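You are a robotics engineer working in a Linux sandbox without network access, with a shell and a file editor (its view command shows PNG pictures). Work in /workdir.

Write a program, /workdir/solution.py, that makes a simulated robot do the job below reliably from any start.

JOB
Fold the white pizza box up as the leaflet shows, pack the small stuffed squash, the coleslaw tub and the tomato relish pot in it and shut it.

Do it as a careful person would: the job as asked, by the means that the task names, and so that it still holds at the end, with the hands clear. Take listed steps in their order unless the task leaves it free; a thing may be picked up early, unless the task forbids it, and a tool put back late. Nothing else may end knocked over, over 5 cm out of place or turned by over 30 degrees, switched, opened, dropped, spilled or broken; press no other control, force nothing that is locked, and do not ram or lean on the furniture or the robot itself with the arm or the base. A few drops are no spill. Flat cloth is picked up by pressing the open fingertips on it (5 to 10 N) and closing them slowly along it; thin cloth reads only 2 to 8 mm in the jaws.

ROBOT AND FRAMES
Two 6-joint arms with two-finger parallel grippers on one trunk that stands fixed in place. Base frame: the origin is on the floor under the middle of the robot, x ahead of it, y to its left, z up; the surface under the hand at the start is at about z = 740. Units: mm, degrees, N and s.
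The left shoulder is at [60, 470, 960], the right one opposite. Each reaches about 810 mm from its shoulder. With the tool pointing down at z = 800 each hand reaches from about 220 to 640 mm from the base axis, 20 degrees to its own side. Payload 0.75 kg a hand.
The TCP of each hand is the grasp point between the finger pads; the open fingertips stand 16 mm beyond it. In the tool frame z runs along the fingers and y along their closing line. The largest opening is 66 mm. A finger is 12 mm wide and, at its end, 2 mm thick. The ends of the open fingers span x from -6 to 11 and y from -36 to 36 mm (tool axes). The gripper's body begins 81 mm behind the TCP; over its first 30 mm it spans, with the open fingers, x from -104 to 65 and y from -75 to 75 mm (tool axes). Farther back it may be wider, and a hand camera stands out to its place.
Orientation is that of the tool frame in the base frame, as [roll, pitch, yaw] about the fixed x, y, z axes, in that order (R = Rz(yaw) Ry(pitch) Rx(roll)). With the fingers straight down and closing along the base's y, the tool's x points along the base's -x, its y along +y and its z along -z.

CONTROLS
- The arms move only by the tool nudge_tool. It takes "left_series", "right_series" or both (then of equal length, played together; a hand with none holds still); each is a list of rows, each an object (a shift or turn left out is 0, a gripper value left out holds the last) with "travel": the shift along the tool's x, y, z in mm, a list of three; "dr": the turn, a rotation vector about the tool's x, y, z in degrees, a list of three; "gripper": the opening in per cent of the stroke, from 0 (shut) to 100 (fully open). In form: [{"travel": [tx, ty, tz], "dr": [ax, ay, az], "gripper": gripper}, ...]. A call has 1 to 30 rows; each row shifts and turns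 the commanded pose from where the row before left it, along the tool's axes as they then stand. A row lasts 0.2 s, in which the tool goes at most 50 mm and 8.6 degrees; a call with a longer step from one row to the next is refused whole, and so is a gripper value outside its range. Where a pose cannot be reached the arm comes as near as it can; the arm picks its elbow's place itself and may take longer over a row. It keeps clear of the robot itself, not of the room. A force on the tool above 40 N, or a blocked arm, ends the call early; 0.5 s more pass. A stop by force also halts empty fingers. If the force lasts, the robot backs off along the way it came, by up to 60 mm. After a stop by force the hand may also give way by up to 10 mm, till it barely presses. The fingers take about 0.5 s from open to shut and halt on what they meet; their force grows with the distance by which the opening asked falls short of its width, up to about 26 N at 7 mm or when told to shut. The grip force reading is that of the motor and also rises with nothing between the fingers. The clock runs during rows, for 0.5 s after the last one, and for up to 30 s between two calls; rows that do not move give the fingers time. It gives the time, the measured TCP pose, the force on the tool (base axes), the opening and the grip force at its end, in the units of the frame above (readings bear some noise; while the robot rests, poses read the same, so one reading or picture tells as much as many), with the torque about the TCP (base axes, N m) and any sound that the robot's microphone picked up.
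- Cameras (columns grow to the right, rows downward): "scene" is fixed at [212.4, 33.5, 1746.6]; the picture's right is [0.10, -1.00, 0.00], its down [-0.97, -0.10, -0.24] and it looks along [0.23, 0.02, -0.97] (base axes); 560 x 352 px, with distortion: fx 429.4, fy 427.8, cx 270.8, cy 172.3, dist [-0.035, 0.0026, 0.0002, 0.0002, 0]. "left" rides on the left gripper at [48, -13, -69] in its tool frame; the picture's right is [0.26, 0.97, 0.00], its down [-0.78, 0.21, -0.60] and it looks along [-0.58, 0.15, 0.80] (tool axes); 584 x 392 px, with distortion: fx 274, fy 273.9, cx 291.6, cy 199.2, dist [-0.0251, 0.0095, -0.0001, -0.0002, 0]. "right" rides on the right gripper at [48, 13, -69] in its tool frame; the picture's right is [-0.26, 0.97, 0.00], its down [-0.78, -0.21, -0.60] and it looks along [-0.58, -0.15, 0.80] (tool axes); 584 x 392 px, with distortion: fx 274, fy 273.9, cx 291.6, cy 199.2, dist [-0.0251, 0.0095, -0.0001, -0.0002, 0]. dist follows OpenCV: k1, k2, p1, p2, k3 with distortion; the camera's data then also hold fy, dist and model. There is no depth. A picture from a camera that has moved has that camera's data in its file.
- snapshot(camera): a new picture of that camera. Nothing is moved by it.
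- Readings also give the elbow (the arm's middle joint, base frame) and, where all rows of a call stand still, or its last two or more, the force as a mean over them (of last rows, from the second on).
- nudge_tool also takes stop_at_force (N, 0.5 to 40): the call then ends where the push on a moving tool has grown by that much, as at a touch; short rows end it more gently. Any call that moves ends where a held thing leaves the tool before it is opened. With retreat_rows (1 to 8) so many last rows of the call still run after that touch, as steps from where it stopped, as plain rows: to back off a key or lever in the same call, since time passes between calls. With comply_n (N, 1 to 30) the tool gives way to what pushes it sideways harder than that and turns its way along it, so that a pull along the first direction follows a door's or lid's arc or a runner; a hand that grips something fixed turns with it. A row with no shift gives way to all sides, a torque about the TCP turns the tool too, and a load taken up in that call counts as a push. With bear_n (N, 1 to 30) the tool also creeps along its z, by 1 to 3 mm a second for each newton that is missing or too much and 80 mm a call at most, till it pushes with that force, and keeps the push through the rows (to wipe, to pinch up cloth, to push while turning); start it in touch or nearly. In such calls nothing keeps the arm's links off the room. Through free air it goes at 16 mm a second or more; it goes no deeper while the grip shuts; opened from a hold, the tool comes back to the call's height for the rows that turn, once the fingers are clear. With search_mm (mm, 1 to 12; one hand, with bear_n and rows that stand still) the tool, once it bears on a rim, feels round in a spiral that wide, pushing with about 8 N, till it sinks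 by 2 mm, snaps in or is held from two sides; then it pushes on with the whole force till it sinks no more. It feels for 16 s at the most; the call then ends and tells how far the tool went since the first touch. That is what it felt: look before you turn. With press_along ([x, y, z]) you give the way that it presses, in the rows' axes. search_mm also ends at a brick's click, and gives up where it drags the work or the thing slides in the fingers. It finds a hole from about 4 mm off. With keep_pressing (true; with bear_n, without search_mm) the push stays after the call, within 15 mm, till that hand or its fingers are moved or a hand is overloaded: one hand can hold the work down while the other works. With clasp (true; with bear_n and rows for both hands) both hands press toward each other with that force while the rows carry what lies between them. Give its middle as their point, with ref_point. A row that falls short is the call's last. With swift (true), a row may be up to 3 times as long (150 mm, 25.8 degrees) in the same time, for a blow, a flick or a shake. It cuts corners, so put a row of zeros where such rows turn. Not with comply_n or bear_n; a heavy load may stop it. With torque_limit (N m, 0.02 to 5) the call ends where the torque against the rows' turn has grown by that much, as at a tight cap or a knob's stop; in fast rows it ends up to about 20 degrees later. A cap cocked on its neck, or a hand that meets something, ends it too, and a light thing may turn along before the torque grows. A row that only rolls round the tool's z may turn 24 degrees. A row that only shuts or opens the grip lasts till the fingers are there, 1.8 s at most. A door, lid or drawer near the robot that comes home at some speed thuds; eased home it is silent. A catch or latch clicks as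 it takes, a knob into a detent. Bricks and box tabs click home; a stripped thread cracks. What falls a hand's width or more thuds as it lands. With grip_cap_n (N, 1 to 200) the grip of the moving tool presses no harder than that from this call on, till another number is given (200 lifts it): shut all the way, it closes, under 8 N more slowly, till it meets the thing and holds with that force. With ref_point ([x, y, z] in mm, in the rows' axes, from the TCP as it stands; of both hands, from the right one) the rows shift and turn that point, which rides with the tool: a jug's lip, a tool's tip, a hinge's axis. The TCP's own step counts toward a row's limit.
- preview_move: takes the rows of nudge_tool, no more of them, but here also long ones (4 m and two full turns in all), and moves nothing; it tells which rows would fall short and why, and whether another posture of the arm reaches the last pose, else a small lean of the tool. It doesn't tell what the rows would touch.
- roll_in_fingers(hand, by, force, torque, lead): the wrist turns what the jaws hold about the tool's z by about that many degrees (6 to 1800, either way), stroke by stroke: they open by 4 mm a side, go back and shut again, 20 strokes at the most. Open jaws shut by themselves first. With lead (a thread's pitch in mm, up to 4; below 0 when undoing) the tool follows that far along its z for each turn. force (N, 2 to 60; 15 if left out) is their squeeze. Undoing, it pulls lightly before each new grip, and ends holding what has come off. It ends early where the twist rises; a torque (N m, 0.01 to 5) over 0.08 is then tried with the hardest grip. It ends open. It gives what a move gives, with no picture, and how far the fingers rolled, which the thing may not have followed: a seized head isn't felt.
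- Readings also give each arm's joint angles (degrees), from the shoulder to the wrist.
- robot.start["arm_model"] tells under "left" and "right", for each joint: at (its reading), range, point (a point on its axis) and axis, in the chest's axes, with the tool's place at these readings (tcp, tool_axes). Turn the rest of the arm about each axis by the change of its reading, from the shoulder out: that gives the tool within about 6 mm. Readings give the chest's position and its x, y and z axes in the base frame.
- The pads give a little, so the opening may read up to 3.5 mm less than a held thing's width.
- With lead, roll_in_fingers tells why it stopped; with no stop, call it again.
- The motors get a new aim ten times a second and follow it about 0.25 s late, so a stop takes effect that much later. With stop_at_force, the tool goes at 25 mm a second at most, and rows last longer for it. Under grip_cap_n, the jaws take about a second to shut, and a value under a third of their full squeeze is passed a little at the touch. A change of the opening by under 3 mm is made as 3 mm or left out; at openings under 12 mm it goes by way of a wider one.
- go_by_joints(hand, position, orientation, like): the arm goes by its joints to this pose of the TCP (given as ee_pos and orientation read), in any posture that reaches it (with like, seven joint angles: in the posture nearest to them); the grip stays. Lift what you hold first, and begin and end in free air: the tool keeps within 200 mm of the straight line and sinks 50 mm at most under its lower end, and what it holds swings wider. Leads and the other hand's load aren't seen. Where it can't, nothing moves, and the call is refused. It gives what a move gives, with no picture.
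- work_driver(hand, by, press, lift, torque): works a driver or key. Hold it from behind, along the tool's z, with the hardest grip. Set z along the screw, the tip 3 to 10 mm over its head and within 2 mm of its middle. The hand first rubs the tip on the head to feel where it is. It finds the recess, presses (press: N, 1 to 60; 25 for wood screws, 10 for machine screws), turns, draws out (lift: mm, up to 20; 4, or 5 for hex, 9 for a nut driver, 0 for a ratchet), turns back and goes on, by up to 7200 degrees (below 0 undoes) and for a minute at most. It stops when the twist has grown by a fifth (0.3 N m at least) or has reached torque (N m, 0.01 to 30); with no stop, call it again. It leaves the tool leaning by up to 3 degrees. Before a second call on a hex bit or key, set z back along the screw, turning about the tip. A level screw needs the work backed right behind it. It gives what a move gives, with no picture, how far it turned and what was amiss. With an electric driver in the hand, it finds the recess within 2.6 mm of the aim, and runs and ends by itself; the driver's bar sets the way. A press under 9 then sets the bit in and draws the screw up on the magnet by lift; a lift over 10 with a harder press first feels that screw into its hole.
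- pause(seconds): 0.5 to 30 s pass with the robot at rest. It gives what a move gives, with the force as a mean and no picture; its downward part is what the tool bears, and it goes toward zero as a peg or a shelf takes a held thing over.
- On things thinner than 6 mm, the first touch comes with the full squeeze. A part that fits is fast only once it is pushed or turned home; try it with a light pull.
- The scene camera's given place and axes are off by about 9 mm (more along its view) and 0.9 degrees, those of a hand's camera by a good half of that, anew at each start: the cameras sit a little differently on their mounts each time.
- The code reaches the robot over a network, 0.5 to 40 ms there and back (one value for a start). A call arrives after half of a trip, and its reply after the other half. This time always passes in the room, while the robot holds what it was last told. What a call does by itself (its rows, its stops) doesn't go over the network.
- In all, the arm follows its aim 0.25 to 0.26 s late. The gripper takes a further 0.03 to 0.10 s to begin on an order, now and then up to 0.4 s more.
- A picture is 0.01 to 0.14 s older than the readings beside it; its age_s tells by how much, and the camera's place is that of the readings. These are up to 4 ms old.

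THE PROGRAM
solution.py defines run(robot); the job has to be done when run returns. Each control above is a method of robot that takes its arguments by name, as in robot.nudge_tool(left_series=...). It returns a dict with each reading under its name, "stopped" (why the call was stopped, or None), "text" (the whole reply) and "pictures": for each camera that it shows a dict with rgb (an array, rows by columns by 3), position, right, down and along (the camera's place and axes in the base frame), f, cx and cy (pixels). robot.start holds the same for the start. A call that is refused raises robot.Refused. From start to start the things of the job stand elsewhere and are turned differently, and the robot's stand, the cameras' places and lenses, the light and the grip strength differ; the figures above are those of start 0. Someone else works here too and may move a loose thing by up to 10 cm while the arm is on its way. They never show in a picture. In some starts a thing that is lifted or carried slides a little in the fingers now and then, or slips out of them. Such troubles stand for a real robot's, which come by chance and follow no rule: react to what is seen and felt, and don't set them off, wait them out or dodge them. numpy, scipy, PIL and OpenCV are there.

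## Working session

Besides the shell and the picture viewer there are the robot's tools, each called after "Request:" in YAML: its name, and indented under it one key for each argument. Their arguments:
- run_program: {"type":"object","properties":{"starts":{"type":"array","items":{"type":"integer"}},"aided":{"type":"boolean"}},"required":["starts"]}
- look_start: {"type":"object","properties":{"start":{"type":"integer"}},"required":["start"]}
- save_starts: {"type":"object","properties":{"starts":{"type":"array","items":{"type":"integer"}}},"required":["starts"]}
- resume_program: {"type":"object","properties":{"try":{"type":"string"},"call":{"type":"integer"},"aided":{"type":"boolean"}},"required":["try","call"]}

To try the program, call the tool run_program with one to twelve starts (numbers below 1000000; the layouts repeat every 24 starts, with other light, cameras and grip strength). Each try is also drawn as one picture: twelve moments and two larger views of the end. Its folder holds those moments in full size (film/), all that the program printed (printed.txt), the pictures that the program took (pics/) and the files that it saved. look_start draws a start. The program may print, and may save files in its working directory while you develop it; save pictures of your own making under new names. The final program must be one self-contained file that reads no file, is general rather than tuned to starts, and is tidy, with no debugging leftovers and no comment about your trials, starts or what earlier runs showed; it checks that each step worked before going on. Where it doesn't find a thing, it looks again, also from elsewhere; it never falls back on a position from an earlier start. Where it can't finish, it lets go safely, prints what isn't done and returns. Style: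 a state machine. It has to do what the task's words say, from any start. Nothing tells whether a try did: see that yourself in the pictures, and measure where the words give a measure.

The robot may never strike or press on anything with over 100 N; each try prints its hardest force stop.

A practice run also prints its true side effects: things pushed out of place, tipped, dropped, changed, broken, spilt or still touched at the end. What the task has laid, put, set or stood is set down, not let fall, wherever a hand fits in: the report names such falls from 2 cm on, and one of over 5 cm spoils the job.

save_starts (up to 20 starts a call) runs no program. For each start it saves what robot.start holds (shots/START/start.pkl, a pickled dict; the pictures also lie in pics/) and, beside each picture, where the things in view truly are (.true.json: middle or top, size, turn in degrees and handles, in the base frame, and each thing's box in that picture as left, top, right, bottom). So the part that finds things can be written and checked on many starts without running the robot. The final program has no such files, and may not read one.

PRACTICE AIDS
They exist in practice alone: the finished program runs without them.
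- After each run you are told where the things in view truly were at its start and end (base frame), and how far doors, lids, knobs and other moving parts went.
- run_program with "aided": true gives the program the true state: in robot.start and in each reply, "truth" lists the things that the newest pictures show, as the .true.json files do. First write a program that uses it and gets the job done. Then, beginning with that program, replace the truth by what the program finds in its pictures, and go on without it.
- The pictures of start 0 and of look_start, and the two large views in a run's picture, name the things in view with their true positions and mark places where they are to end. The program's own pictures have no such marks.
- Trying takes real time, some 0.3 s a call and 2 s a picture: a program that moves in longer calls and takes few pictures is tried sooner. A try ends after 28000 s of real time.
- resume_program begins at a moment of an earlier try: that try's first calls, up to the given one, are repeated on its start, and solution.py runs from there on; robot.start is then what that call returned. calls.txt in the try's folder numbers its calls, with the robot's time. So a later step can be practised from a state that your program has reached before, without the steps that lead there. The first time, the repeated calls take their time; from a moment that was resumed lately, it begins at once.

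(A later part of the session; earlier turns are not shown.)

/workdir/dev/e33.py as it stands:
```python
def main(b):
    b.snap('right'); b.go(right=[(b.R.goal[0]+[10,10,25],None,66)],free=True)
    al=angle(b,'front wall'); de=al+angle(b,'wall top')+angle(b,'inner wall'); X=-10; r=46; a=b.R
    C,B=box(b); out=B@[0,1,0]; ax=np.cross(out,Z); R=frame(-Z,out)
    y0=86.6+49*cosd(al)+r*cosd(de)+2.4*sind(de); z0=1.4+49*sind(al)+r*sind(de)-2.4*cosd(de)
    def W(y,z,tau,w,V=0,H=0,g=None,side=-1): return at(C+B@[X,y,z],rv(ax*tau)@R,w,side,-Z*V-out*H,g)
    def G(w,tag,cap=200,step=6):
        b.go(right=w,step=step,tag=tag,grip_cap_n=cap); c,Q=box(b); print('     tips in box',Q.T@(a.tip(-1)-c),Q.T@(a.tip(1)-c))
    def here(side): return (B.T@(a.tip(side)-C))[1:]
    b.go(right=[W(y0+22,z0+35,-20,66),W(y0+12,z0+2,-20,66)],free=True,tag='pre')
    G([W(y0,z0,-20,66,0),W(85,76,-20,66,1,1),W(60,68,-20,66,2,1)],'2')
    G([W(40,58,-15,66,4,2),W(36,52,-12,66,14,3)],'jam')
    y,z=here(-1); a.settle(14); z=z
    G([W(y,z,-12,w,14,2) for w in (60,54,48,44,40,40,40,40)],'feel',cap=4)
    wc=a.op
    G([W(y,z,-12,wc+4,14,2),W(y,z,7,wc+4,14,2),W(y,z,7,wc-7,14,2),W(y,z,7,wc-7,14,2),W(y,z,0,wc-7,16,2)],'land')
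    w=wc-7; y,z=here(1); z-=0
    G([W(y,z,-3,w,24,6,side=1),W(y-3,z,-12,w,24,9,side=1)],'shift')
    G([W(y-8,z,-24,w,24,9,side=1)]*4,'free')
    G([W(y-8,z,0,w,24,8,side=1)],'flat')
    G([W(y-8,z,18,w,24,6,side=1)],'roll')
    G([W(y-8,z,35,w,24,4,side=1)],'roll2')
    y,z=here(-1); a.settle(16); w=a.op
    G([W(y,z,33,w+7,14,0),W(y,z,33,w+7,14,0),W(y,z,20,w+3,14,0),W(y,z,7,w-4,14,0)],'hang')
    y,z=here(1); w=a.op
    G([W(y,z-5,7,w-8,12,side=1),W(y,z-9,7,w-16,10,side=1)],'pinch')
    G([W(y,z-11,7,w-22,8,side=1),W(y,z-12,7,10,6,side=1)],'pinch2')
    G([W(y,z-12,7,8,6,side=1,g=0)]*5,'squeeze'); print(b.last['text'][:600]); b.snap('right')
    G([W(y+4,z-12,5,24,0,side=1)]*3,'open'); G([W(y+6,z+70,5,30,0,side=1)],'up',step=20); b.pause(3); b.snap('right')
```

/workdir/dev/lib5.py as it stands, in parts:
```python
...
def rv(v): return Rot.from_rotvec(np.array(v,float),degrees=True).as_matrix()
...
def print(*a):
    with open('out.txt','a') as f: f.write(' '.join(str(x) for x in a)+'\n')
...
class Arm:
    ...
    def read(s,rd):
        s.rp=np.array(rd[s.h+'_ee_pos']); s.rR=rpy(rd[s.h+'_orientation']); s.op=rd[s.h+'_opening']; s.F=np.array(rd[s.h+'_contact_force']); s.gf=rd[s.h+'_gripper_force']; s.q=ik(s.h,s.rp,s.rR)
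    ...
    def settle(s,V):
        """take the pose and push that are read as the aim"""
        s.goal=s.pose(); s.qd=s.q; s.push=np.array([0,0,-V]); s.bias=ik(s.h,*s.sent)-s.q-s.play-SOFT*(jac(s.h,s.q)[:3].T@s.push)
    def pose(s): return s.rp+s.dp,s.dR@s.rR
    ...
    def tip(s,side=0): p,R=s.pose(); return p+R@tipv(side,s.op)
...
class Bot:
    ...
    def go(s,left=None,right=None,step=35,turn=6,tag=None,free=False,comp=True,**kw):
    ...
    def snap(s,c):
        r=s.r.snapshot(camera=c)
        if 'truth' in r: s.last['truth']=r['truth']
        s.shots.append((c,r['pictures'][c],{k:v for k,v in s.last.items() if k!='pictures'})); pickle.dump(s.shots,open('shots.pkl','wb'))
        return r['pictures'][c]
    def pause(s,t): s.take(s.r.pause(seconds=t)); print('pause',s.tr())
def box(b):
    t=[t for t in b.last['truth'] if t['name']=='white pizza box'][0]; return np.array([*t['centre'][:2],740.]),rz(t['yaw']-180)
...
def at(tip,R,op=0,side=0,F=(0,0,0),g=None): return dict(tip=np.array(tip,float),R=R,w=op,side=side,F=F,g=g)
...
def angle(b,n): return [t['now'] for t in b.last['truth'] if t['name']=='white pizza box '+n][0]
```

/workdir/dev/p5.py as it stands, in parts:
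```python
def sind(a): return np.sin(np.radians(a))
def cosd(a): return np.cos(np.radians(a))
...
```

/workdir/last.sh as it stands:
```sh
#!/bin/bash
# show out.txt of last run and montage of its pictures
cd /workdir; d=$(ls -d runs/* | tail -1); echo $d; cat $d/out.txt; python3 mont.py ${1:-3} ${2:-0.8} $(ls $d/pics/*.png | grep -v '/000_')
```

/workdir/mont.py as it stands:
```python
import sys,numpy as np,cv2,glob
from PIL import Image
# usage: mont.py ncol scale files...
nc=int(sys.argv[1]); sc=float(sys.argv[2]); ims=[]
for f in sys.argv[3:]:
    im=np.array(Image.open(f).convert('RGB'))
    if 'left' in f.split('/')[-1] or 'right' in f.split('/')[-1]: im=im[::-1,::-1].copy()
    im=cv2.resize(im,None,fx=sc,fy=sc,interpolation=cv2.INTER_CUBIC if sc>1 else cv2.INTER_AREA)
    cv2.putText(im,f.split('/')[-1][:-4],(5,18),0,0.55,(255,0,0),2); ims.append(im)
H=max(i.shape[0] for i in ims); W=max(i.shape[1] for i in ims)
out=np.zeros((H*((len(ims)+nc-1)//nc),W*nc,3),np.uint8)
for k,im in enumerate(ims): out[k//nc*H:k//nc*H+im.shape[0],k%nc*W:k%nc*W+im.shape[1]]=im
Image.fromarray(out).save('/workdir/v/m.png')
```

Request:
resume_program:
  try: "runs/046_start12"
  call: 135
  aided: true

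```text
start 12: the program ran to its end; ended at 314 s after 21 calls; force stops 0; side effects: none; picture: runs/051_start12/film.png
truly, at the start (base frame, mm): white pizza box middle [422.0, -164.0, 741.0], turned -180.0 degrees; small stuffed squash middle [593.0, 152.0, 768.0], turned -86.0 degrees; white pizza box inside top [422.0, -165.0, 743.0], turned -180.0 degrees; coleslaw tub middle [473.0, 145.0, 769.0], turned -86.0 degrees; tomato relish pot middle [396.0, 140.0, 765.0], turned -86.0 degrees; cherry cheese board middle [518.0, 147.0, 745.0], turned -86.0 degrees; white pizza box right side middle [296.0, -164.0, 741.0], turned to -0.0 degrees (shut 90.0, open 0.0); white pizza box back wall middle [422.0, -275.0, 741.0], turned to -0.0 degrees (shut 90.0, open 0.0); white pizza box front wall middle [422.0, -53.0, 741.0], turned to -0.0 degrees (shut 90.0, open 0.0); white pizza box right back ear middle [296.0, -275.0, 741.0], turned to 0.0 degrees (shut 90.0, open 0.0); white pizza box right front ear middle [296.0, -52.0, 741.0], turned to -0.0 degrees (shut 90.0, open 0.0); white pizza box wall top middle [421.0, -25.0, 741.0], turned to -0.0 degrees (shut 90.0, open 0.0); white pizza box left side middle [548.0, -163.0, 741.0], turned to 0.0 degrees (shut 90.0, open 0.0); white pizza box inner wall middle [421.0, 3.0, 741.0], turned to -0.0 degrees (shut 90.0, open 0.0); white pizza box left back ear middle [548.0, -274.0, 741.0], turned to 0.0 degrees (shut 90.0, open 0.0); white pizza box left front ear middle [548.0, -51.0, 741.0], turned to -0.0 degrees (shut 90.0, open 0.0)
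truly, at the end (base frame, mm): white pizza box middle [405.0, -285.0, 742.0], turned -176.0 degrees; small stuffed squash middle [593.0, 152.0, 768.0], turned -86.0 degrees; white pizza box inside top [405.0, -287.0, 743.0], turned -176.0 degrees; coleslaw tub middle [473.0, 145.0, 769.0], turned -86.0 degrees; tomato relish pot middle [396.0, 140.0, 765.0], turned -86.0 degrees; white pizza box inner wall middle [398.0, -193.0, 796.0], turned to 24.0 degrees (shut 90.0, open 0.0); white pizza box wall top middle [397.0, -169.0, 782.0], turned to 78.2 degrees (shut 90.0, open 0.0); white pizza box front wall middle [398.0, -183.0, 760.0], turned to 50.1 degrees (shut 90.0, open 0.0); white pizza box right side middle [300.0, -292.0, 766.0], turned to 82.5 degrees (shut 90.0, open 0.0); white pizza box left side middle [507.0, -278.0, 766.0], turned to 86.4 degrees (shut 90.0, open 0.0); white pizza box right back ear middle [331.0, -387.0, 769.0], turned to 61.1 degrees (shut 90.0, open 0.0); white pizza box left back ear middle [489.0, -375.0, 768.0], turned to 63.7 degrees (shut 90.0, open 0.0); white pizza box back wall middle [412.0, -396.0, 742.0], turned to -0.2 degrees (shut 90.0, open 0.0); cherry cheese board middle [518.0, 147.0, 745.0], turned -86.0 degrees; white pizza box lid middle [419.0, -502.0, 741.0], turned to 0.2 degrees (shut 90.0, open 0.0); white pizza box left lid wing middle [535.0, -497.0, 742.0], turned to 1.4 degrees (shut 90.0, open 0.0)
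truly, parts that move: white pizza box right side turns from 90 (shut) to 0 (open) degrees: -0 at the start, -0 to 91.7 on the way, 82.5 at the end; white pizza box back wall turns from 90 (shut) to 0 (open) degrees: -0 at the start, -2.2 to -0 on the way, -0.2 at the end; white pizza box front wall turns from 90 (shut) to 0 (open) degrees: -0 at the start, -0 to 90.5 on the way, 50.1 at the end; white pizza box right back ear turns from 90 (shut) to 0 (open) degrees: 0 at the start, 0 to 61.3 on the way, 61.1 at the end; white pizza box right front ear turns from 90 (shut) to 0 (open) degrees: -0 at the start, -0 to 117.7 on the way, 81 at the end; white pizza box wall top turns from 90 (shut) to 0 (open) degrees: -0 at the start, -0 to 98.6 on the way, 78.2 at the end; white pizza box left side turns from 90 (shut) to 0 (open) degrees: 0 at the start, 0 to 90.3 on the way, 86.4 at the end; white pizza box inner wall turns from 90 (shut) to 0 (open) degrees: -0 at the start, -1.2 to 48.9 on the way, 24 at the end
```

```bash
cd /workdir; ./last.sh
```

```text
runs/051_start12
pre r e [0.1 0.7 0.9] tips [373.8 -76.0 800.0] [379.0 -137.7 822.3] F [0.7 1.4 1.3] op 65.9 0.0 wt=62 fw=42 rfe=75 rs=79 ls=80 rbe=61 lbe=64 box 400,-264,741 5 0
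2 r e [-0.2 -0.5 -0.5] tips [379.3 -143.8 785.0] [384.6 -205.5 807.4] F [3.0 4.3 2.0] op 65.9 0.3 wt=91 iw=2 fw=58 rfe=88 rs=77 ls=78 box 402,-281,741 5 0
     tips in box [-10.7 76.7 67.4] [-10.6 138.7 45.0]
jam r e [0.3 -5.4 -3.4] tips [381.5 -170.3 774.6] [386.9 -234.4 789.0] F [2.8 3.5 10.6] op 65.9 0.2 wt=95 iw=4 fw=85 rfe=118 rs=92 ls=90 box 402,-281,741 5 0
     tips in box [-11.0 47.7 49.0] [-10.7 112.1 34.6]
feel r e [-1.0 -4.1 -0.4] tips [382.8 -196.1 779.5] [386.5 -241.7 789.3] F [1.8 3.7 4.6] op 46.8 4.6 box 401,-288,741 5 0
     tips in box [-10.4 47.4 49.3] [-10.2 93.1 39.5]
land r e [-0.2 -4.3 1.8] tips [383.9 -198.6 791.0] [386.8 -238.7 790.7] F [-5.1 -2.4 19.8] op 40.2 0.1 iw=1 wt=98 fw=82 rfe=89 rs=90 box 403,-286,742 5 0
     tips in box [-12.0 48.6 50.7] [-11.4 88.8 51.0]
shift r e [1.3 -7.6 0.9] tips [386.1 -208.1 792.1] [388.4 -248.3 800.0] F [-3.6 5.8 22.9] op 41.0 2.1 iw=-0 fw=87 box 403,-291,741 5 0
     tips in box [-10.9 43.8 60.0] [-9.6 84.1 52.1]
free r e [1.8 -4.8 2.0] tips [387.2 -211.0 793.1] [389.3 -247.4 808.9] F [-2.9 5.4 22.3] op 39.8 0.0 fw=90 box 403,-292,741 5 0
     tips in box [-9.7 45.6 68.9] [-8.7 82.1 53.1]
flat r e [0.9 -11.3 0.3] tips [385.8 -217.3 791.2] [389.0 -258.1 791.5] F [2.1 5.9 14.3] op 41.0 1.8 box 403,-296,741 5 0
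     tips in box [-10.6 38.9 51.5] [-10.3 79.9 51.2]
roll r e [-1.0 -11.6 -1.5] tips [383.9 -217.5 789.5] [387.1 -256.8 777.2] F [2.1 2.4 9.8] op 41.3 2.1 iw=10 box 403,-296,741 5 0
     tips in box [-12.5 40.4 37.2] [-12.2 79.8 49.5]
roll2 r e [-2.6 -11.3 -3.3] tips [382.2 -217.2 788.0] [384.9 -251.1 764.5] F [-5.8 -6.8 24.1] op 41.3 3.3 iw=27 box 403,-296,742 5 0
     tips in box [-14.1 46.3 24.5] [-13.9 80.3 48.0]
hang r e [2.7 21.9 17.1] tips [389.0 -189.6 787.4] [391.7 -229.4 780.3] F [-7.9 0.5 31.9] op 40.6 6.7 bw=-2 box 406,-283,774 4 23
     tips in box [-10.5 54.4 40.3] [-10.5 94.4 47.4]
pinch r e [4.4 8.6 3.8] tips [388.3 -179.4 782.7] [390.3 -206.8 778.6] F [-0.6 0.8 14.5] op 27.7 7.0 iw=42 box 405,-274,793 4 37
     tips in box [-10.0 68.1 38.6] [-10.0 95.5 42.7]
pinch2 r e [4.3 5.1 1.5] tips [388.2 -185.1 776.9] [388.8 -194.0 775.6] F [-1.9 -1.2 8.0] op 9.0 0.1 iw=48 box 404,-263,806 4 49
     tips in box [-10.3 69.9 35.6] [-10.4 78.8 36.9]
squeeze r e [4.4 4.1 0.5] tips [388.5 -189.6 775.5] F [-1.5 -1.0 6.2] op 0.0 17.8 iw=46 l=-2 box 403,-256,809 4 52
     tips in box [-9.8 67.3 35.5] [-9.8 67.3 35.5]
time_s: 307.0
left_ee_pos: [410.3, 202.1, 974.6]
left_orientation: [179.3, -0.7, 179.7]
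left_contact_force: [-0.2, -0.1, 0.1]
left_mean force: [-0.04, 0.05, 0.05]
left_moment: [0.0, 0.02, -0.03]
left_opening: 65.9
left_gripper_force: 0.0
left_joint angles: [37.5, 18.0, 0.0, 82.2, -0.1, 80.9, 37.1]
left_elbow: [177.9, 379.0, 1227.1]
right_ee_pos: [392.6, -191.9, 791.3]
right_orientation: [173.2, 1.2, -173.8]
right_contact_force: [-1.5, -1.0, 6.2]
right_mean force: [-0.76, -0.59, 7.07]
right_moment: [-0.07, 0.08, 0.05]
right_opening: 0.0
right_gripper_force: 17.8
right_joint angles: [37.5, 29.0,
open r e [4.1 7.5 3.5] tips [387.7 -178.2 779.1] [389.3 -201.8 776.5] F [-2.3 -1.1 5.7] op 23.8 0.5 iw=49 box 404,-271,802 4 45
     tips in box [-9.8 70.1 36.5] [-9.8 93.7 39.1]
up r e [3.0 2.6 -0.8] tips [386.3 -180.7 856.9] [388.5 -211.3 853.8] F [-0.1 0.3 -2.2] op 30.8 0.1 iw=24 wt=78 fw=50 rfe=81 rs=82 ls=86 bw=-0 l=0 box 405,-285,742 4 0
     tips in box [-11.4 74.7 113.8] [-11.4 105.3 116.9]
pause box 405,-285,742 4 0
```

```bash
cd /workdir; python3 - <<'E'
s=open('dev/e33.py').read()
s=s[:s.index("    G([W(y-8,z,-24")]
s+='''    G([W(y-7,z,-16,w,24,9,side=1)]*2,'free')
    G([W(y-7,z,0,w,22,7,side=1),W(y-7,z,8,w,18,5,side=1)],'flat')
    y,z=here(-1); a.settle(14); w=a.op
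    G([W(y,z-2,18,w,13,2),W(y,z-2,18,w+16,13,2),W(y,z-2,18,w+16,13,2),W(y,z-4,0,w+12,13,2)],'over')
    y,z=here(-1); print('y z',y,z); r=np.hypot(w-2,0); y0=y+np.sqrt(max(1,r*r-(51.8-z)**2))
    def A(de,tau,V,m=0,g=None): return W(y0+r*cosd(de)+1.4*sind(de),50.4+r*sind(de)-1.4*cosd(de),tau,8.2-r*cosd(de)-1.4*sind(de)+m,V,0,g)
    G([A(210,0,13,2),A(220,1,13,1)],'220')
    G([A(230,2,12,0),A(240,2,11,-1)],'240')
    G([A(250,3,9,-2),A(260,4,7,-2)],'260')
    G([A(270,5,6,0,0)]*5,'squeeze'); print([l for l in b.last['text'].split('\\n') if 'sound' in l]); b.snap('right')
    G([A(270,5,0,14)]*3,'open'); b.go(right=[(a.goal[0]+Z*80,None,30)],tag='up',step=20); b.pause(3); b.snap('right')
'''
open('dev/e34.py','w').write(s)
E
cat dev/lib5.py dev/p3.py dev/p5.py dev/e34.py > solution.py
```

```text
(no output)
```

Request:
resume_program:
  try: "runs/046_start12"
  call: 135
  aided: true

```text
start 12: the program ran to its end; ended at 313 s after 20 calls; force stops 0; side effects: supper box front is still touched; supper box inner is still touched; picture: runs/052_start12/film.png
truly, at the start (base frame, mm): white pizza box middle [422.0, -164.0, 741.0], turned -180.0 degrees; small stuffed squash middle [593.0, 152.0, 768.0], turned -86.0 degrees; white pizza box inside top [422.0, -165.0, 743.0], turned -180.0 degrees; coleslaw tub middle [473.0, 145.0, 769.0], turned -86.0 degrees; tomato relish pot middle [396.0, 140.0, 765.0], turned -86.0 degrees; cherry cheese board middle [518.0, 147.0, 745.0], turned -86.0 degrees; white pizza box right side middle [296.0, -164.0, 741.0], turned to -0.0 degrees (shut 90.0, open 0.0); white pizza box back wall middle [422.0, -275.0, 741.0], turned to -0.0 degrees (shut 90.0, open 0.0); white pizza box front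 wall middle [422.0, -53.0, 741.0], turned to -0.0 degrees (shut 90.0, open 0.0); white pizza box right back ear middle [296.0, -275.0, 741.0], turned to 0.0 degrees (shut 90.0, open 0.0); white pizza box right front ear middle [296.0, -52.0, 741.0], turned to -0.0 degrees (shut 90.0, open 0.0); white pizza box wall top middle [421.0, -25.0, 741.0], turned to -0.0 degrees (shut 90.0, open 0.0); white pizza box left side middle [548.0, -163.0, 741.0], turned to 0.0 degrees (shut 90.0, open 0.0); white pizza box inner wall middle [421.0, 3.0, 741.0], turned to -0.0 degrees (shut 90.0, open 0.0); white pizza box left back ear middle [548.0, -274.0, 741.0], turned to 0.0 degrees (shut 90.0, open 0.0); white pizza box left front ear middle [548.0, -51.0, 741.0], turned to -0.0 degrees (shut 90.0, open 0.0)
truly, at the end (base frame, mm): white pizza box middle [405.0, -295.0, 796.0], turned -177.0 degrees; small stuffed squash middle [593.0, 152.0, 768.0], turned -86.0 degrees; white pizza box inside top [405.0, -297.0, 797.0], turned -177.0 degrees; coleslaw tub middle [473.0, 145.0, 769.0], turned -86.0 degrees; tomato relish pot middle [396.0, 140.0, 765.0], turned -86.0 degrees; white pizza box inner wall middle [403.0, -237.0, 840.0], turned to 49.1 degrees (shut 90.0, open 0.0); white pizza box front wall middle [402.0, -216.0, 839.0], turned to 88.2 degrees (shut 90.0, open 0.0); white pizza box wall top middle [402.0, -224.0, 862.0], turned to 95.0 degrees (shut 90.0, open 0.0); white pizza box right side middle [304.0, -305.0, 820.0], turned to 89.9 degrees (shut 90.0, open 0.0); white pizza box left side middle [507.0, -296.0, 820.0], turned to 90.0 degrees (shut 90.0, open 0.0); white pizza box right back ear middle [332.0, -398.0, 798.0], turned to 61.1 degrees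 (shut 90.0, open 0.0); white pizza box back wall middle [410.0, -404.0, 772.0], turned to 2.6 degrees (shut 90.0, open 0.0); white pizza box left back ear middle [486.0, -390.0, 798.0], turned to 63.7 degrees (shut 90.0, open 0.0); cherry cheese board middle [518.0, 147.0, 745.0], turned -86.0 degrees; white pizza box lid middle [415.0, -509.0, 757.0], turned to 2.8 degrees (shut 90.0, open 0.0); white pizza box left lid wing middle [531.0, -507.0, 757.0], turned to 0.2 degrees (shut 90.0, open 0.0)
truly, parts that move: white pizza box right side turns from 90 (shut) to 0 (open) degrees: -0 at the start, -0 to 91.7 on the way, 89.9 at the end; white pizza box back wall turns from 90 (shut) to 0 (open) degrees: -0 at the start, -0.9 to 2.6 on the way, 2.6 at the end; white pizza box front wall turns from 90 (shut) to 0 (open) degrees: -0 at the start, -0 to 89.6 on the way, 88.2 at the end; white pizza box right back ear turns from 90 (shut) to 0 (open) degrees: 0 at the start, 0 to 61.3 on the way, 61.1 at the end; white pizza box right front ear turns from 90 (shut) to 0 (open) degrees: -0 at the start, -0 to 117.7 on the way, 89.5 at the end; white pizza box wall top turns from 90 (shut) to 0 (open) degrees: -0 at the start, -0 to 98.1 on the way, 95 at the end; white pizza box left side turns from 90 (shut) to 0 (open) degrees: 0 at the start, 0 to 90.1 on the way, 90 at the end; white pizza box inner wall turns from 90 (shut) to 0 (open) degrees: -0 at the start, -1.2 to 68.8 on the way, 49.1 at the end
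```

```bash
cd /workdir; ./last.sh
```

```text
runs/052_start12
pre r e [0.1 0.7 0.9] tips [373.8 -76.0 800.0] [379.0 -137.7 822.3] F [0.7 1.4 1.3] op 65.9 0.0 wt=62 fw=42 rfe=75 rs=79 ls=80 rbe=61 lbe=64 box 400,-264,741 5 0
2 r e [-0.2 -0.5 -0.5] tips [379.3 -143.8 785.0] [384.6 -205.5 807.4] F [3.0 4.3 2.0] op 65.9 0.3 wt=91 iw=2 fw=58 rfe=88 rs=77 ls=78 box 402,-281,741 5 0
     tips in box [-10.7 76.7 67.4] [-10.6 138.7 45.0]
jam r e [0.3 -5.4 -3.4] tips [381.5 -170.3 774.6] [386.9 -234.4 789.0] F [2.8 3.5 10.6] op 65.9 0.2 wt=95 iw=4 fw=85 rfe=118 rs=92 ls=90 box 402,-281,741 5 0
     tips in box [-11.0 47.7 49.0] [-10.7 112.1 34.6]
feel r e [-1.0 -4.1 -0.4] tips [382.8 -196.1 779.5] [386.5 -241.7 789.3] F [1.8 3.7 4.6] op 46.8 4.6 box 401,-288,741 5 0
     tips in box [-10.4 47.4 49.3] [-10.2 93.1 39.5]
land r e [-0.2 -4.3 1.8] tips [383.9 -198.6 791.0] [386.8 -238.7 790.7] F [-5.1 -2.4 19.8] op 40.2 0.1 iw=1 wt=98 fw=82 rfe=89 rs=90 box 403,-286,742 5 0
     tips in box [-12.0 48.6 50.7] [-11.4 88.8 51.0]
shift r e [1.3 -7.6 0.9] tips [386.1 -208.1 792.1] [388.4 -248.3 800.0] F [-3.6 5.8 22.9] op 41.0 2.1 iw=-0 fw=87 box 403,-291,741 5 0
     tips in box [-10.9 43.8 60.0] [-9.6 84.1 52.1]
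free r e [1.3 -3.7 1.3] tips [386.5 -208.2 792.4] [388.7 -247.7 803.0] F [-3.1 6.5 21.8] op 41.0 1.7 box 403,-291,741 5 0
     tips in box [-10.4 44.4 63.0] [-9.2 84.0 52.4]
flat r e [0.3 -7.8 -0.4] tips [385.0 -213.1 790.5] [388.5 -253.2 785.2] F [-1.0 1.0 12.8] op 40.6 1.2 iw=2 fw=89 box 403,-293,741 5 0
     tips in box [-11.0 41.0 45.2] [-11.0 81.2 50.5]
over r e [1.2 -12.7 -9.8] tips [386.3 -213.3 771.2] [388.9 -265.9 771.8] F [-1.6 -1.2 3.2] op 52.6 0.7 iw=16 box 403,-302,741 4 0
     tips in box [-11.5 37.0 31.8] [-10.5 89.6 31.2]
y z -0.9089650034644076 31.805517961370242
220 r e [-2.1 3.7 -3.4] tips [384.1 -214.9 764.3] [388.1 -264.2 762.9] F [0.0 5.9 10.3] op 49.5 21.7 iw=19 box 403,-303,742 4 0
     tips in box [-12.2 39.7 22.9] [-12.7 89.2 24.3]
240 r e [-0.5 -6.1 -8.8] tips [386.1 -230.8 749.8] [388.0 -260.3 748.9] F [-1.0 -0.7 0.1] op 29.6 5.6 iw=57 box 403,-320,745 3 1
     tips in box [-11.9 60.4 8.9] [-12.2 90.0 9.8]
260 r e [4.7 -8.2 -5.2] tips [391.3 -229.3 748.8] [392.6 -254.6 747.1] F [0.5 -0.8 2.5] op 25.4 22.4 iw=64 wt=96 box 407,-318,743 2 1
     tips in box [-12.1 63.9 7.1] [-12.6 89.2 8.8]
squeeze r e [4.7 -10.1 -4.7] tips [390.9 -227.0 748.6] [392.2 -252.2 746.6] F [-2.2 -3.0 3.6] op 25.4 22.5 box 406,-316,742 2 1
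     tips in box [-11.5 64.2 6.6] [-12.0 89.5 8.6]
[]
open r e [4.7 -5.8 -1.8] tips [390.3 -215.7 752.2] [391.7 -240.6 749.9] F [-3.6 -2.1 0.8] op 25.0 6.2 iw=69 wt=92 box 407,-305,744 2 2
     tips in box [-13.0 64.9 9.9] [-13.6 89.8 12.2]
up r e [2.8 -5.9 -3.5] tips [388.3 -213.2 830.7] [389.9 -243.4 828.0] F [-0.6 -1.2 -0.2] op 30.4 1.1 iw=49 wt=95 bw=3 l=3 box 404,-296,795 3 13
pause box 405,-295,796 3 13
```

```bash
cd /workdir; ls runs/052_start12/pics | tail -5; ls runs/052_start12/film; python3 mont.py 2 1.3 $(ls runs/052_start12/pics/*right.png | tail -2); cat runs/052_start12/calls.txt | tail -8 | cut -c1-250
```

```text
176_right.png
193_right.json
193_right.png
197_right.json
197_right.png
00_274s.png
01_274s.png
02_290s.png
03_290s.png
04_290s.png
05_290s.png
06_306s.png
07_306s.png
08_306s.png
09_306s.png
10_313s.png
11_313s.png
148 303.1 s nudge_tool
149 304.6 s nudge_tool
150 306.1 s nudge_tool
151 306.2 s snapshot
152 307.5 s nudge_tool
153 309.6 s nudge_tool
154 313.1 s pause
155 313.1 s snapshot
```

View /workdir/v/m.png

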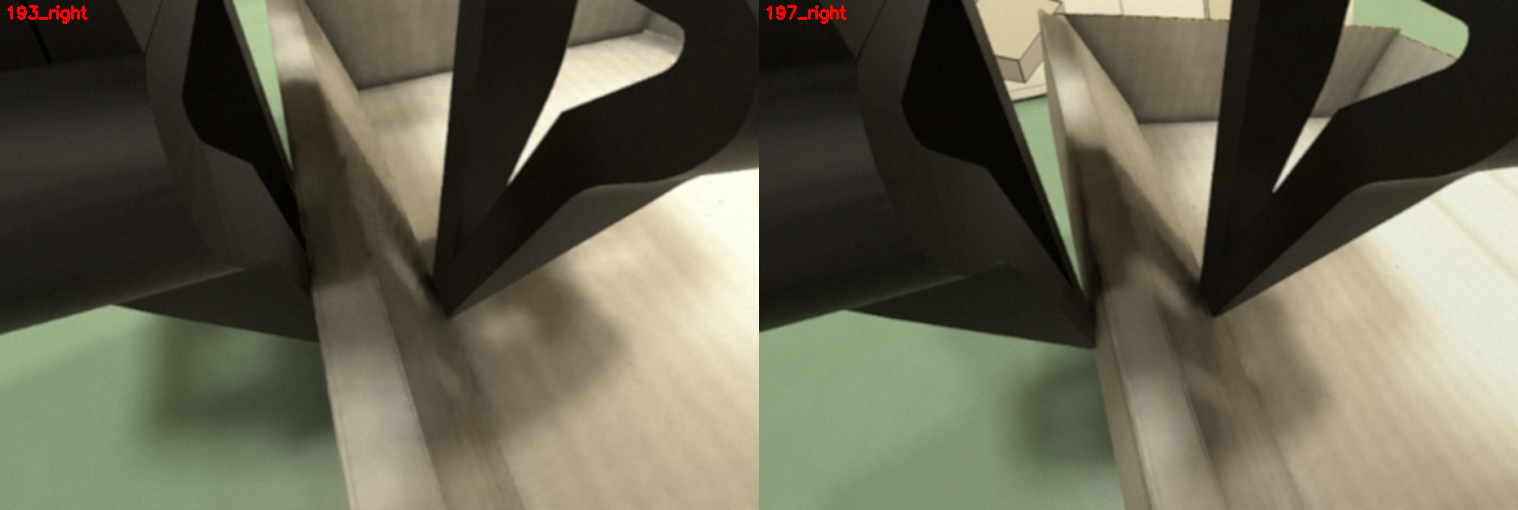

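```bash
cd /workdir; cat > dev/e35.py <<'E'
def main(b):
    a=b.R; C,B=box(b); out=B@[0,1,0]; ax=np.cross(out,Z); p0,R0=a.pose(); t0=a.tip()
    a.grip=0
    def G(z,tau,tag):
        b.go(right=[at(t0+Z*z,rv(ax*tau)@R0,25,0,g=0)]*4,step=4,turn=4,tag=tag,grip_cap_n=200); print('   ',[angle(b,n) for n in('front wall','wall top','inner wall')],[l for l in b.last['text'].split('\n') if 'sound' in l])
    b.snap('right')
    G(6,0,'up6'); G(14,0,'up14'); G(14,-8,'t-8'); G(14,-16,'t-16'); G(14,0,'t0'); G(14,8,'t8'); G(14,-8,'t-8'); G(14,0,'t0')
    b.snap('right')
E
cat dev/lib5.py dev/p3.py dev/p5.py dev/e35.py > solution.py
```

```text
(no output)
```

Request:
resume_program:
  try: "runs/052_start12"
  call: 150
  aided: true

```text
start 12: the program ran to its end; ended at 320 s after 10 calls; force stops 0; side effects: supper box front is still touched; supper box inner is still touched; picture: runs/053_start12/film.png
truly, at the start (base frame, mm): white pizza box middle [422.0, -164.0, 741.0], turned -180.0 degrees; small stuffed squash middle [593.0, 152.0, 768.0], turned -86.0 degrees; white pizza box inside top [422.0, -165.0, 743.0], turned -180.0 degrees; coleslaw tub middle [473.0, 145.0, 769.0], turned -86.0 degrees; tomato relish pot middle [396.0, 140.0, 765.0], turned -86.0 degrees; cherry cheese board middle [518.0, 147.0, 745.0], turned -86.0 degrees; white pizza box right side middle [296.0, -164.0, 741.0], turned to -0.0 degrees (shut 90.0, open 0.0); white pizza box back wall middle [422.0, -275.0, 741.0], turned to -0.0 degrees (shut 90.0, open 0.0); white pizza box front wall middle [422.0, -53.0, 741.0], turned to -0.0 degrees (shut 90.0, open 0.0); white pizza box right back ear middle [296.0, -275.0, 741.0], turned to 0.0 degrees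 (shut 90.0, open 0.0); white pizza box right front ear middle [296.0, -52.0, 741.0], turned to -0.0 degrees (shut 90.0, open 0.0); white pizza box wall top middle [421.0, -25.0, 741.0], turned to -0.0 degrees (shut 90.0, open 0.0); white pizza box left side middle [548.0, -163.0, 741.0], turned to 0.0 degrees (shut 90.0, open 0.0); white pizza box inner wall middle [421.0, 3.0, 741.0], turned to -0.0 degrees (shut 90.0, open 0.0); white pizza box left back ear middle [548.0, -274.0, 741.0], turned to 0.0 degrees (shut 90.0, open 0.0); white pizza box left front ear middle [548.0, -51.0, 741.0], turned to -0.0 degrees (shut 90.0, open 0.0)
truly, at the end (base frame, mm): white pizza box middle [407.0, -320.0, 746.0], turned -177.0 degrees; small stuffed squash middle [593.0, 152.0, 768.0], turned -86.0 degrees; white pizza box inside top [407.0, -322.0, 747.0], turned -177.0 degrees; coleslaw tub middle [473.0, 145.0, 769.0], turned -86.0 degrees; tomato relish pot middle [396.0, 140.0, 765.0], turned -86.0 degrees; white pizza box inner wall middle [403.0, -241.0, 776.0], turned to 106.3 degrees (shut 90.0, open 0.0); white pizza box front wall middle [402.0, -235.0, 774.0], turned to 90.0 degrees (shut 90.0, open 0.0); white pizza box wall top middle [403.0, -239.0, 799.0], turned to 73.9 degrees (shut 90.0, open 0.0); white pizza box right side middle [305.0, -326.0, 770.0], turned to 88.5 degrees (shut 90.0, open 0.0); white pizza box left side middle [508.0, -316.0, 770.0], turned to 89.9 degrees (shut 90.0, open 0.0); white pizza box back wall middle [413.0, -431.0, 742.0], turned to 1.6 degrees (shut 90.0, open 0.0); white pizza box left back ear middle [489.0, -412.0, 766.0], turned to 63.7 degrees (shut 90.0, open 0.0); cherry cheese board middle [518.0, 147.0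, 745.0], turned -86.0 degrees; white pizza box lid middle [418.0, -537.0, 741.0], turned to 0.8 degrees (shut 90.0, open 0.0); white pizza box left lid wing middle [534.0, -534.0, 742.0], turned to 0.2 degrees (shut 90.0, open 0.0); pizza box leaflet middle [759.0, -271.0, 873.0], turned -90.0 degrees
truly, parts that move: white pizza box right side turns from 90 (shut) to 0 (open) degrees: -0 at the start, -0 to 91.7 on the way, 88.5 at the end; white pizza box back wall turns from 90 (shut) to 0 (open) degrees: -0 at the start, -1.8 to 4 on the way, 1.6 at the end; white pizza box front wall turns from 90 (shut) to 0 (open) degrees: -0 at the start, -0 to 90.5 on the way, 90 at the end; white pizza box right back ear turns from 90 (shut) to 0 (open) degrees: 0 at the start, 0 to 0 on the way, 0 at the end; white pizza box right front ear turns from 90 (shut) to 0 (open) degrees: -0 at the start, -0 to 117.7 on the way, 89.6 at the end; white pizza box wall top turns from 90 (shut) to 0 (open) degrees: -0 at the start, -0 to 98.1 on the way, 73.9 at the end; white pizza box left side turns from 90 (shut) to 0 (open) degrees: 0 at the start, 0 to 90.1 on the way, 89.9 at the end; white pizza box inner wall turns from 90 (shut) to 0 (open) degrees: -0 at the start, -1.2 to 109.6 on the way, 106.3 at the end
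```

```bash
cd /workdir; ./last.sh
```

```text
runs/053_start12
up6 r e [-3.3 1.2 -5.4] tips [387.3 -226.2 749.3] [388.7 -250.3 747.4] F [0.0 -1.4 -1.4] op 24.2 19.5 iw=70 fw=89 wt=91 rfe=90 rs=90 ls=90 lbe=64 box 404,-315,743 2 1
    [88.7, 91.1, 70.3] []
up14 r e [-2.3 2.5 -5.1] tips [388.5 -228.3 757.3] [389.5 -245.5 755.9] F [0.3 0.9 -2.1] op 17.2 18.8 iw=94 wt=76 bw=3 box 405,-316,747 2 3
    [88.9, 76.1, 93.5] []
t-8 r e [-1.0 3.2 -5.2] tips [390.0 -228.6 756.0] [390.8 -243.8 756.9] F [-3.5 -2.2 0.5] op 15.2 15.3 iw=97 wt=74 bw=-1 box 406,-317,750 2 0
    [89.0, 74.1, 97.0] []
t-16 r e [-1.6 4.1 -4.9] tips [389.3 -227.8 755.3] [390.2 -242.7 758.2] F [-3.0 -3.3 0.5] op 15.2 14.6 box 405,-317,760 3 7
    [89.1, 73.7, 97.7] []
t0 r e [-1.0 2.9 -4.5] tips [389.9 -228.9 757.8] [390.8 -244.0 756.6] F [4.0 2.4 -0.6] op 15.2 15.2 bw=3 box 407,-317,746 3 3
    [89.1, 73.5, 98.2] []
t8 r e [-0.3 3.7 -1.6] tips [390.6 -227.7 761.9] [391.6 -243.7 758.3] F [2.6 1.3 3.3] op 16.4 17.9 iw=101 fw=90 wt=71 rs=88 box 408,-316,748 2 4
    [90.5, 70.6, 101.4] []
t-8 r e [-2.6 3.9 -4.1] tips [388.5 -231.2 757.4] [389.0 -239.7 757.8] F [-2.9 -1.6 1.6] op 8.6 17.9 iw=110 bw=-2 box 404,-320,753 3 3
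    [90.0, 70.5, 109.6] []
t0 r e [-1.4 2.8 -4.4] tips [389.7 -232.3 757.7] [390.2 -240.9 757.0] F [3.7 2.0 -1.9] op 8.6 17.6 iw=106 wt=74 bw=2 box 407,-320,746 3 2
    [90.0, 73.9, 106.3] []
```

```bash
cd /workdir
tail -3 runs/053_start12/calls.txt; grep -il click runs/053_start12/*.txt; cat > dev/e36.py <<'E'
def main(b):
    a=b.R; a.grip=0
    b.go(right=[(a.goal[0]-Z*6,None,8)],tag='dn'); b.go(right=[(a.goal[0],None,30)],tag='open'); b.go(right=[(a.goal[0]+Z*110,None,66)],tag='up'); b.snap('right'); b.pause(10)
    b.go(right=[(a.goal[0]+[-60,-60,60],None,66)],tag='up'); b.snap('right')
    b.go(right=[(a.goal[0]+[0,-150,0],None,66)],tag='up'); b.snap('right'); b.snap('scene')
E
cat dev/lib5.py dev/p3.py dev/p5.py dev/e36.py > solution.py
```

```text
158 318.3 s nudge_tool
159 319.8 s nudge_tool
160 319.8 s snapshot
```

Request:
resume_program:
  try: "runs/053_start12"
  call: 160
  aided: true

```text
start 12: the program ran to its end; ended at 337 s after 10 calls; force stops 0; side effects: none; picture: runs/054_start12/film.png
truly, at the start (base frame, mm): white pizza box middle [422.0, -164.0, 741.0], turned -180.0 degrees; small stuffed squash middle [593.0, 152.0, 768.0], turned -86.0 degrees; white pizza box inside top [422.0, -165.0, 743.0], turned -180.0 degrees; coleslaw tub middle [473.0, 145.0, 769.0], turned -86.0 degrees; tomato relish pot middle [396.0, 140.0, 765.0], turned -86.0 degrees; cherry cheese board middle [518.0, 147.0, 745.0], turned -86.0 degrees; white pizza box right side middle [296.0, -164.0, 741.0], turned to -0.0 degrees (shut 90.0, open 0.0); white pizza box back wall middle [422.0, -275.0, 741.0], turned to -0.0 degrees (shut 90.0, open 0.0); white pizza box front wall middle [422.0, -53.0, 741.0], turned to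 -0.0 degrees (shut 90.0, open 0.0); white pizza box right back ear middle [296.0, -275.0, 741.0], turned to 0.0 degrees (shut 90.0, open 0.0); white pizza box right front ear middle [296.0, -52.0, 741.0], turned to -0.0 degrees (shut 90.0, open 0.0); white pizza box wall top middle [421.0, -25.0, 741.0], turned to -0.0 degrees (shut 90.0, open 0.0); white pizza box left side middle [548.0, -163.0, 741.0], turned to 0.0 degrees (shut 90.0, open 0.0); white pizza box inner wall middle [421.0, 3.0, 741.0], turned to -0.0 degrees (shut 90.0, open 0.0); white pizza box left back ear middle [548.0, -274.0, 741.0], turned to 0.0 degrees (shut 90.0, open 0.0); white pizza box left front ear middle [548.0, -51.0, 741.0], turned to -0.0 degrees (shut 90.0, open 0.0)
truly, at the end (base frame, mm): white pizza box middle [409.0, -319.0, 741.0], turned -177.0 degrees; small stuffed squash middle [593.0, 152.0, 768.0], turned -86.0 degrees; white pizza box inside top [409.0, -320.0, 743.0], turned -177.0 degrees; coleslaw tub middle [473.0, 145.0, 769.0], turned -86.0 degrees; tomato relish pot middle [396.0, 140.0, 765.0], turned -86.0 degrees; white pizza box right back ear middle [335.0, -419.0, 766.0], turned to 61.1 degrees (shut 90.0, open 0.0); white pizza box right side middle [307.0, -323.0, 766.0], turned to 88.7 degrees (shut 90.0, open 0.0); white pizza box back wall middle [414.0, -430.0, 742.0], turned to 0.0 degrees (shut 90.0, open 0.0); white pizza box right lid wing middle [303.0, -544.0, 742.0], turned to 0.1 degrees (shut 90.0, open 0.0); white pizza box lid middle [418.0, -536.0, 742.0], turned to -0.0 degrees (shut 90.0, open 0.0); white pizza box left back ear middle [490.0, -410.0, 766.0], turned to 63.7 degrees (shut 90.0, open 0.0); cherry cheese board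 middle [518.0, 147.0, 745.0], turned -86.0 degrees; white pizza box wall top middle [405.0, -235.0, 791.0], turned to 80.9 degrees (shut 90.0, open 0.0); white pizza box inner wall middle [405.0, -239.0, 768.0], turned to 98.2 degrees (shut 90.0, open 0.0); white pizza box left side middle [510.0, -314.0, 766.0], turned to 89.9 degrees (shut 90.0, open 0.0); white pizza box front wall middle [405.0, -232.0, 766.0], turned to 89.5 degrees (shut 90.0, open 0.0)
truly, parts that move: white pizza box right side turns from 90 (shut) to 0 (open) degrees: -0 at the start, -0 to 90 on the way, 88.7 at the end; white pizza box back wall turns from 90 (shut) to 0 (open) degrees: -0 at the start, -1.8 to 4 on the way, 0 at the end; white pizza box front wall turns from 90 (shut) to 0 (open) degrees: -0 at the start, -0 to 90.5 on the way, 89.5 at the end; white pizza box right back ear turns from 90 (shut) to 0 (open) degrees: 0 at the start, 0 to 61.1 on the way, 61.1 at the end; white pizza box right front ear turns from 90 (shut) to 0 (open) degrees: -0 at the start, -0 to 89.6 on the way, 89.6 at the end; white pizza box wall top turns from 90 (shut) to 0 (open) degrees: -0 at the start, -0 to 94.8 on the way, 80.9 at the end; white pizza box left side turns from 90 (shut) to 0 (open) degrees: 0 at the start, 0 to 90.1 on the way, 89.9 at the end; white pizza box inner wall turns from 90 (shut) to 0 (open) degrees: -0 at the start, -0 to 109.6 on the way, 98.2 at the end
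```

```bash
cd /workdir; ./last.sh 2 1.2
```

```text
runs/054_start12
dn r e [2.0 1.5 4.7] tips [392.1 -230.3 756.7] [392.7 -239.6 755.8] F [0.1 0.9 1.5] op 9.4 4.3 iw=100 fw=90 wt=81 rs=89 ls=90 bw=2 lbe=64 box 409,-319,745 3 2 heard: click, click
open r e [1.5 2.4 4.3] tips [390.9 -218.9 757.3] [392.8 -249.1 754.4] F [-0.6 0.1 1.0] op 30.4 0.1 iw=98 bw=0 box 409,-319,741 3 0
up r e [-2.5 -1.1 2.3] tips [385.8 -204.8 866.8] [389.7 -270.4 861.0] F [-0.5 -0.7 -2.7] op 65.9 0.1 box 409,-319,741 3 0
pause box 409,-319,741 3 0
up r e [-0.2 -1.4 3.1] tips [328.3 -265.0 927.7] [332.1 -330.6 921.6] F [2.6 1.8 -0.2] op 65.9 0.1 box 409,-319,741 3 0
up r e [-2.5 -0.7 2.6] tips [325.9 -414.3 927.3] [329.8 -479.8 921.0] F [4.1 0.5 0.0] op 65.9 0.0 rbe=61 rfe=90 box 409,-319,741 3 0
```

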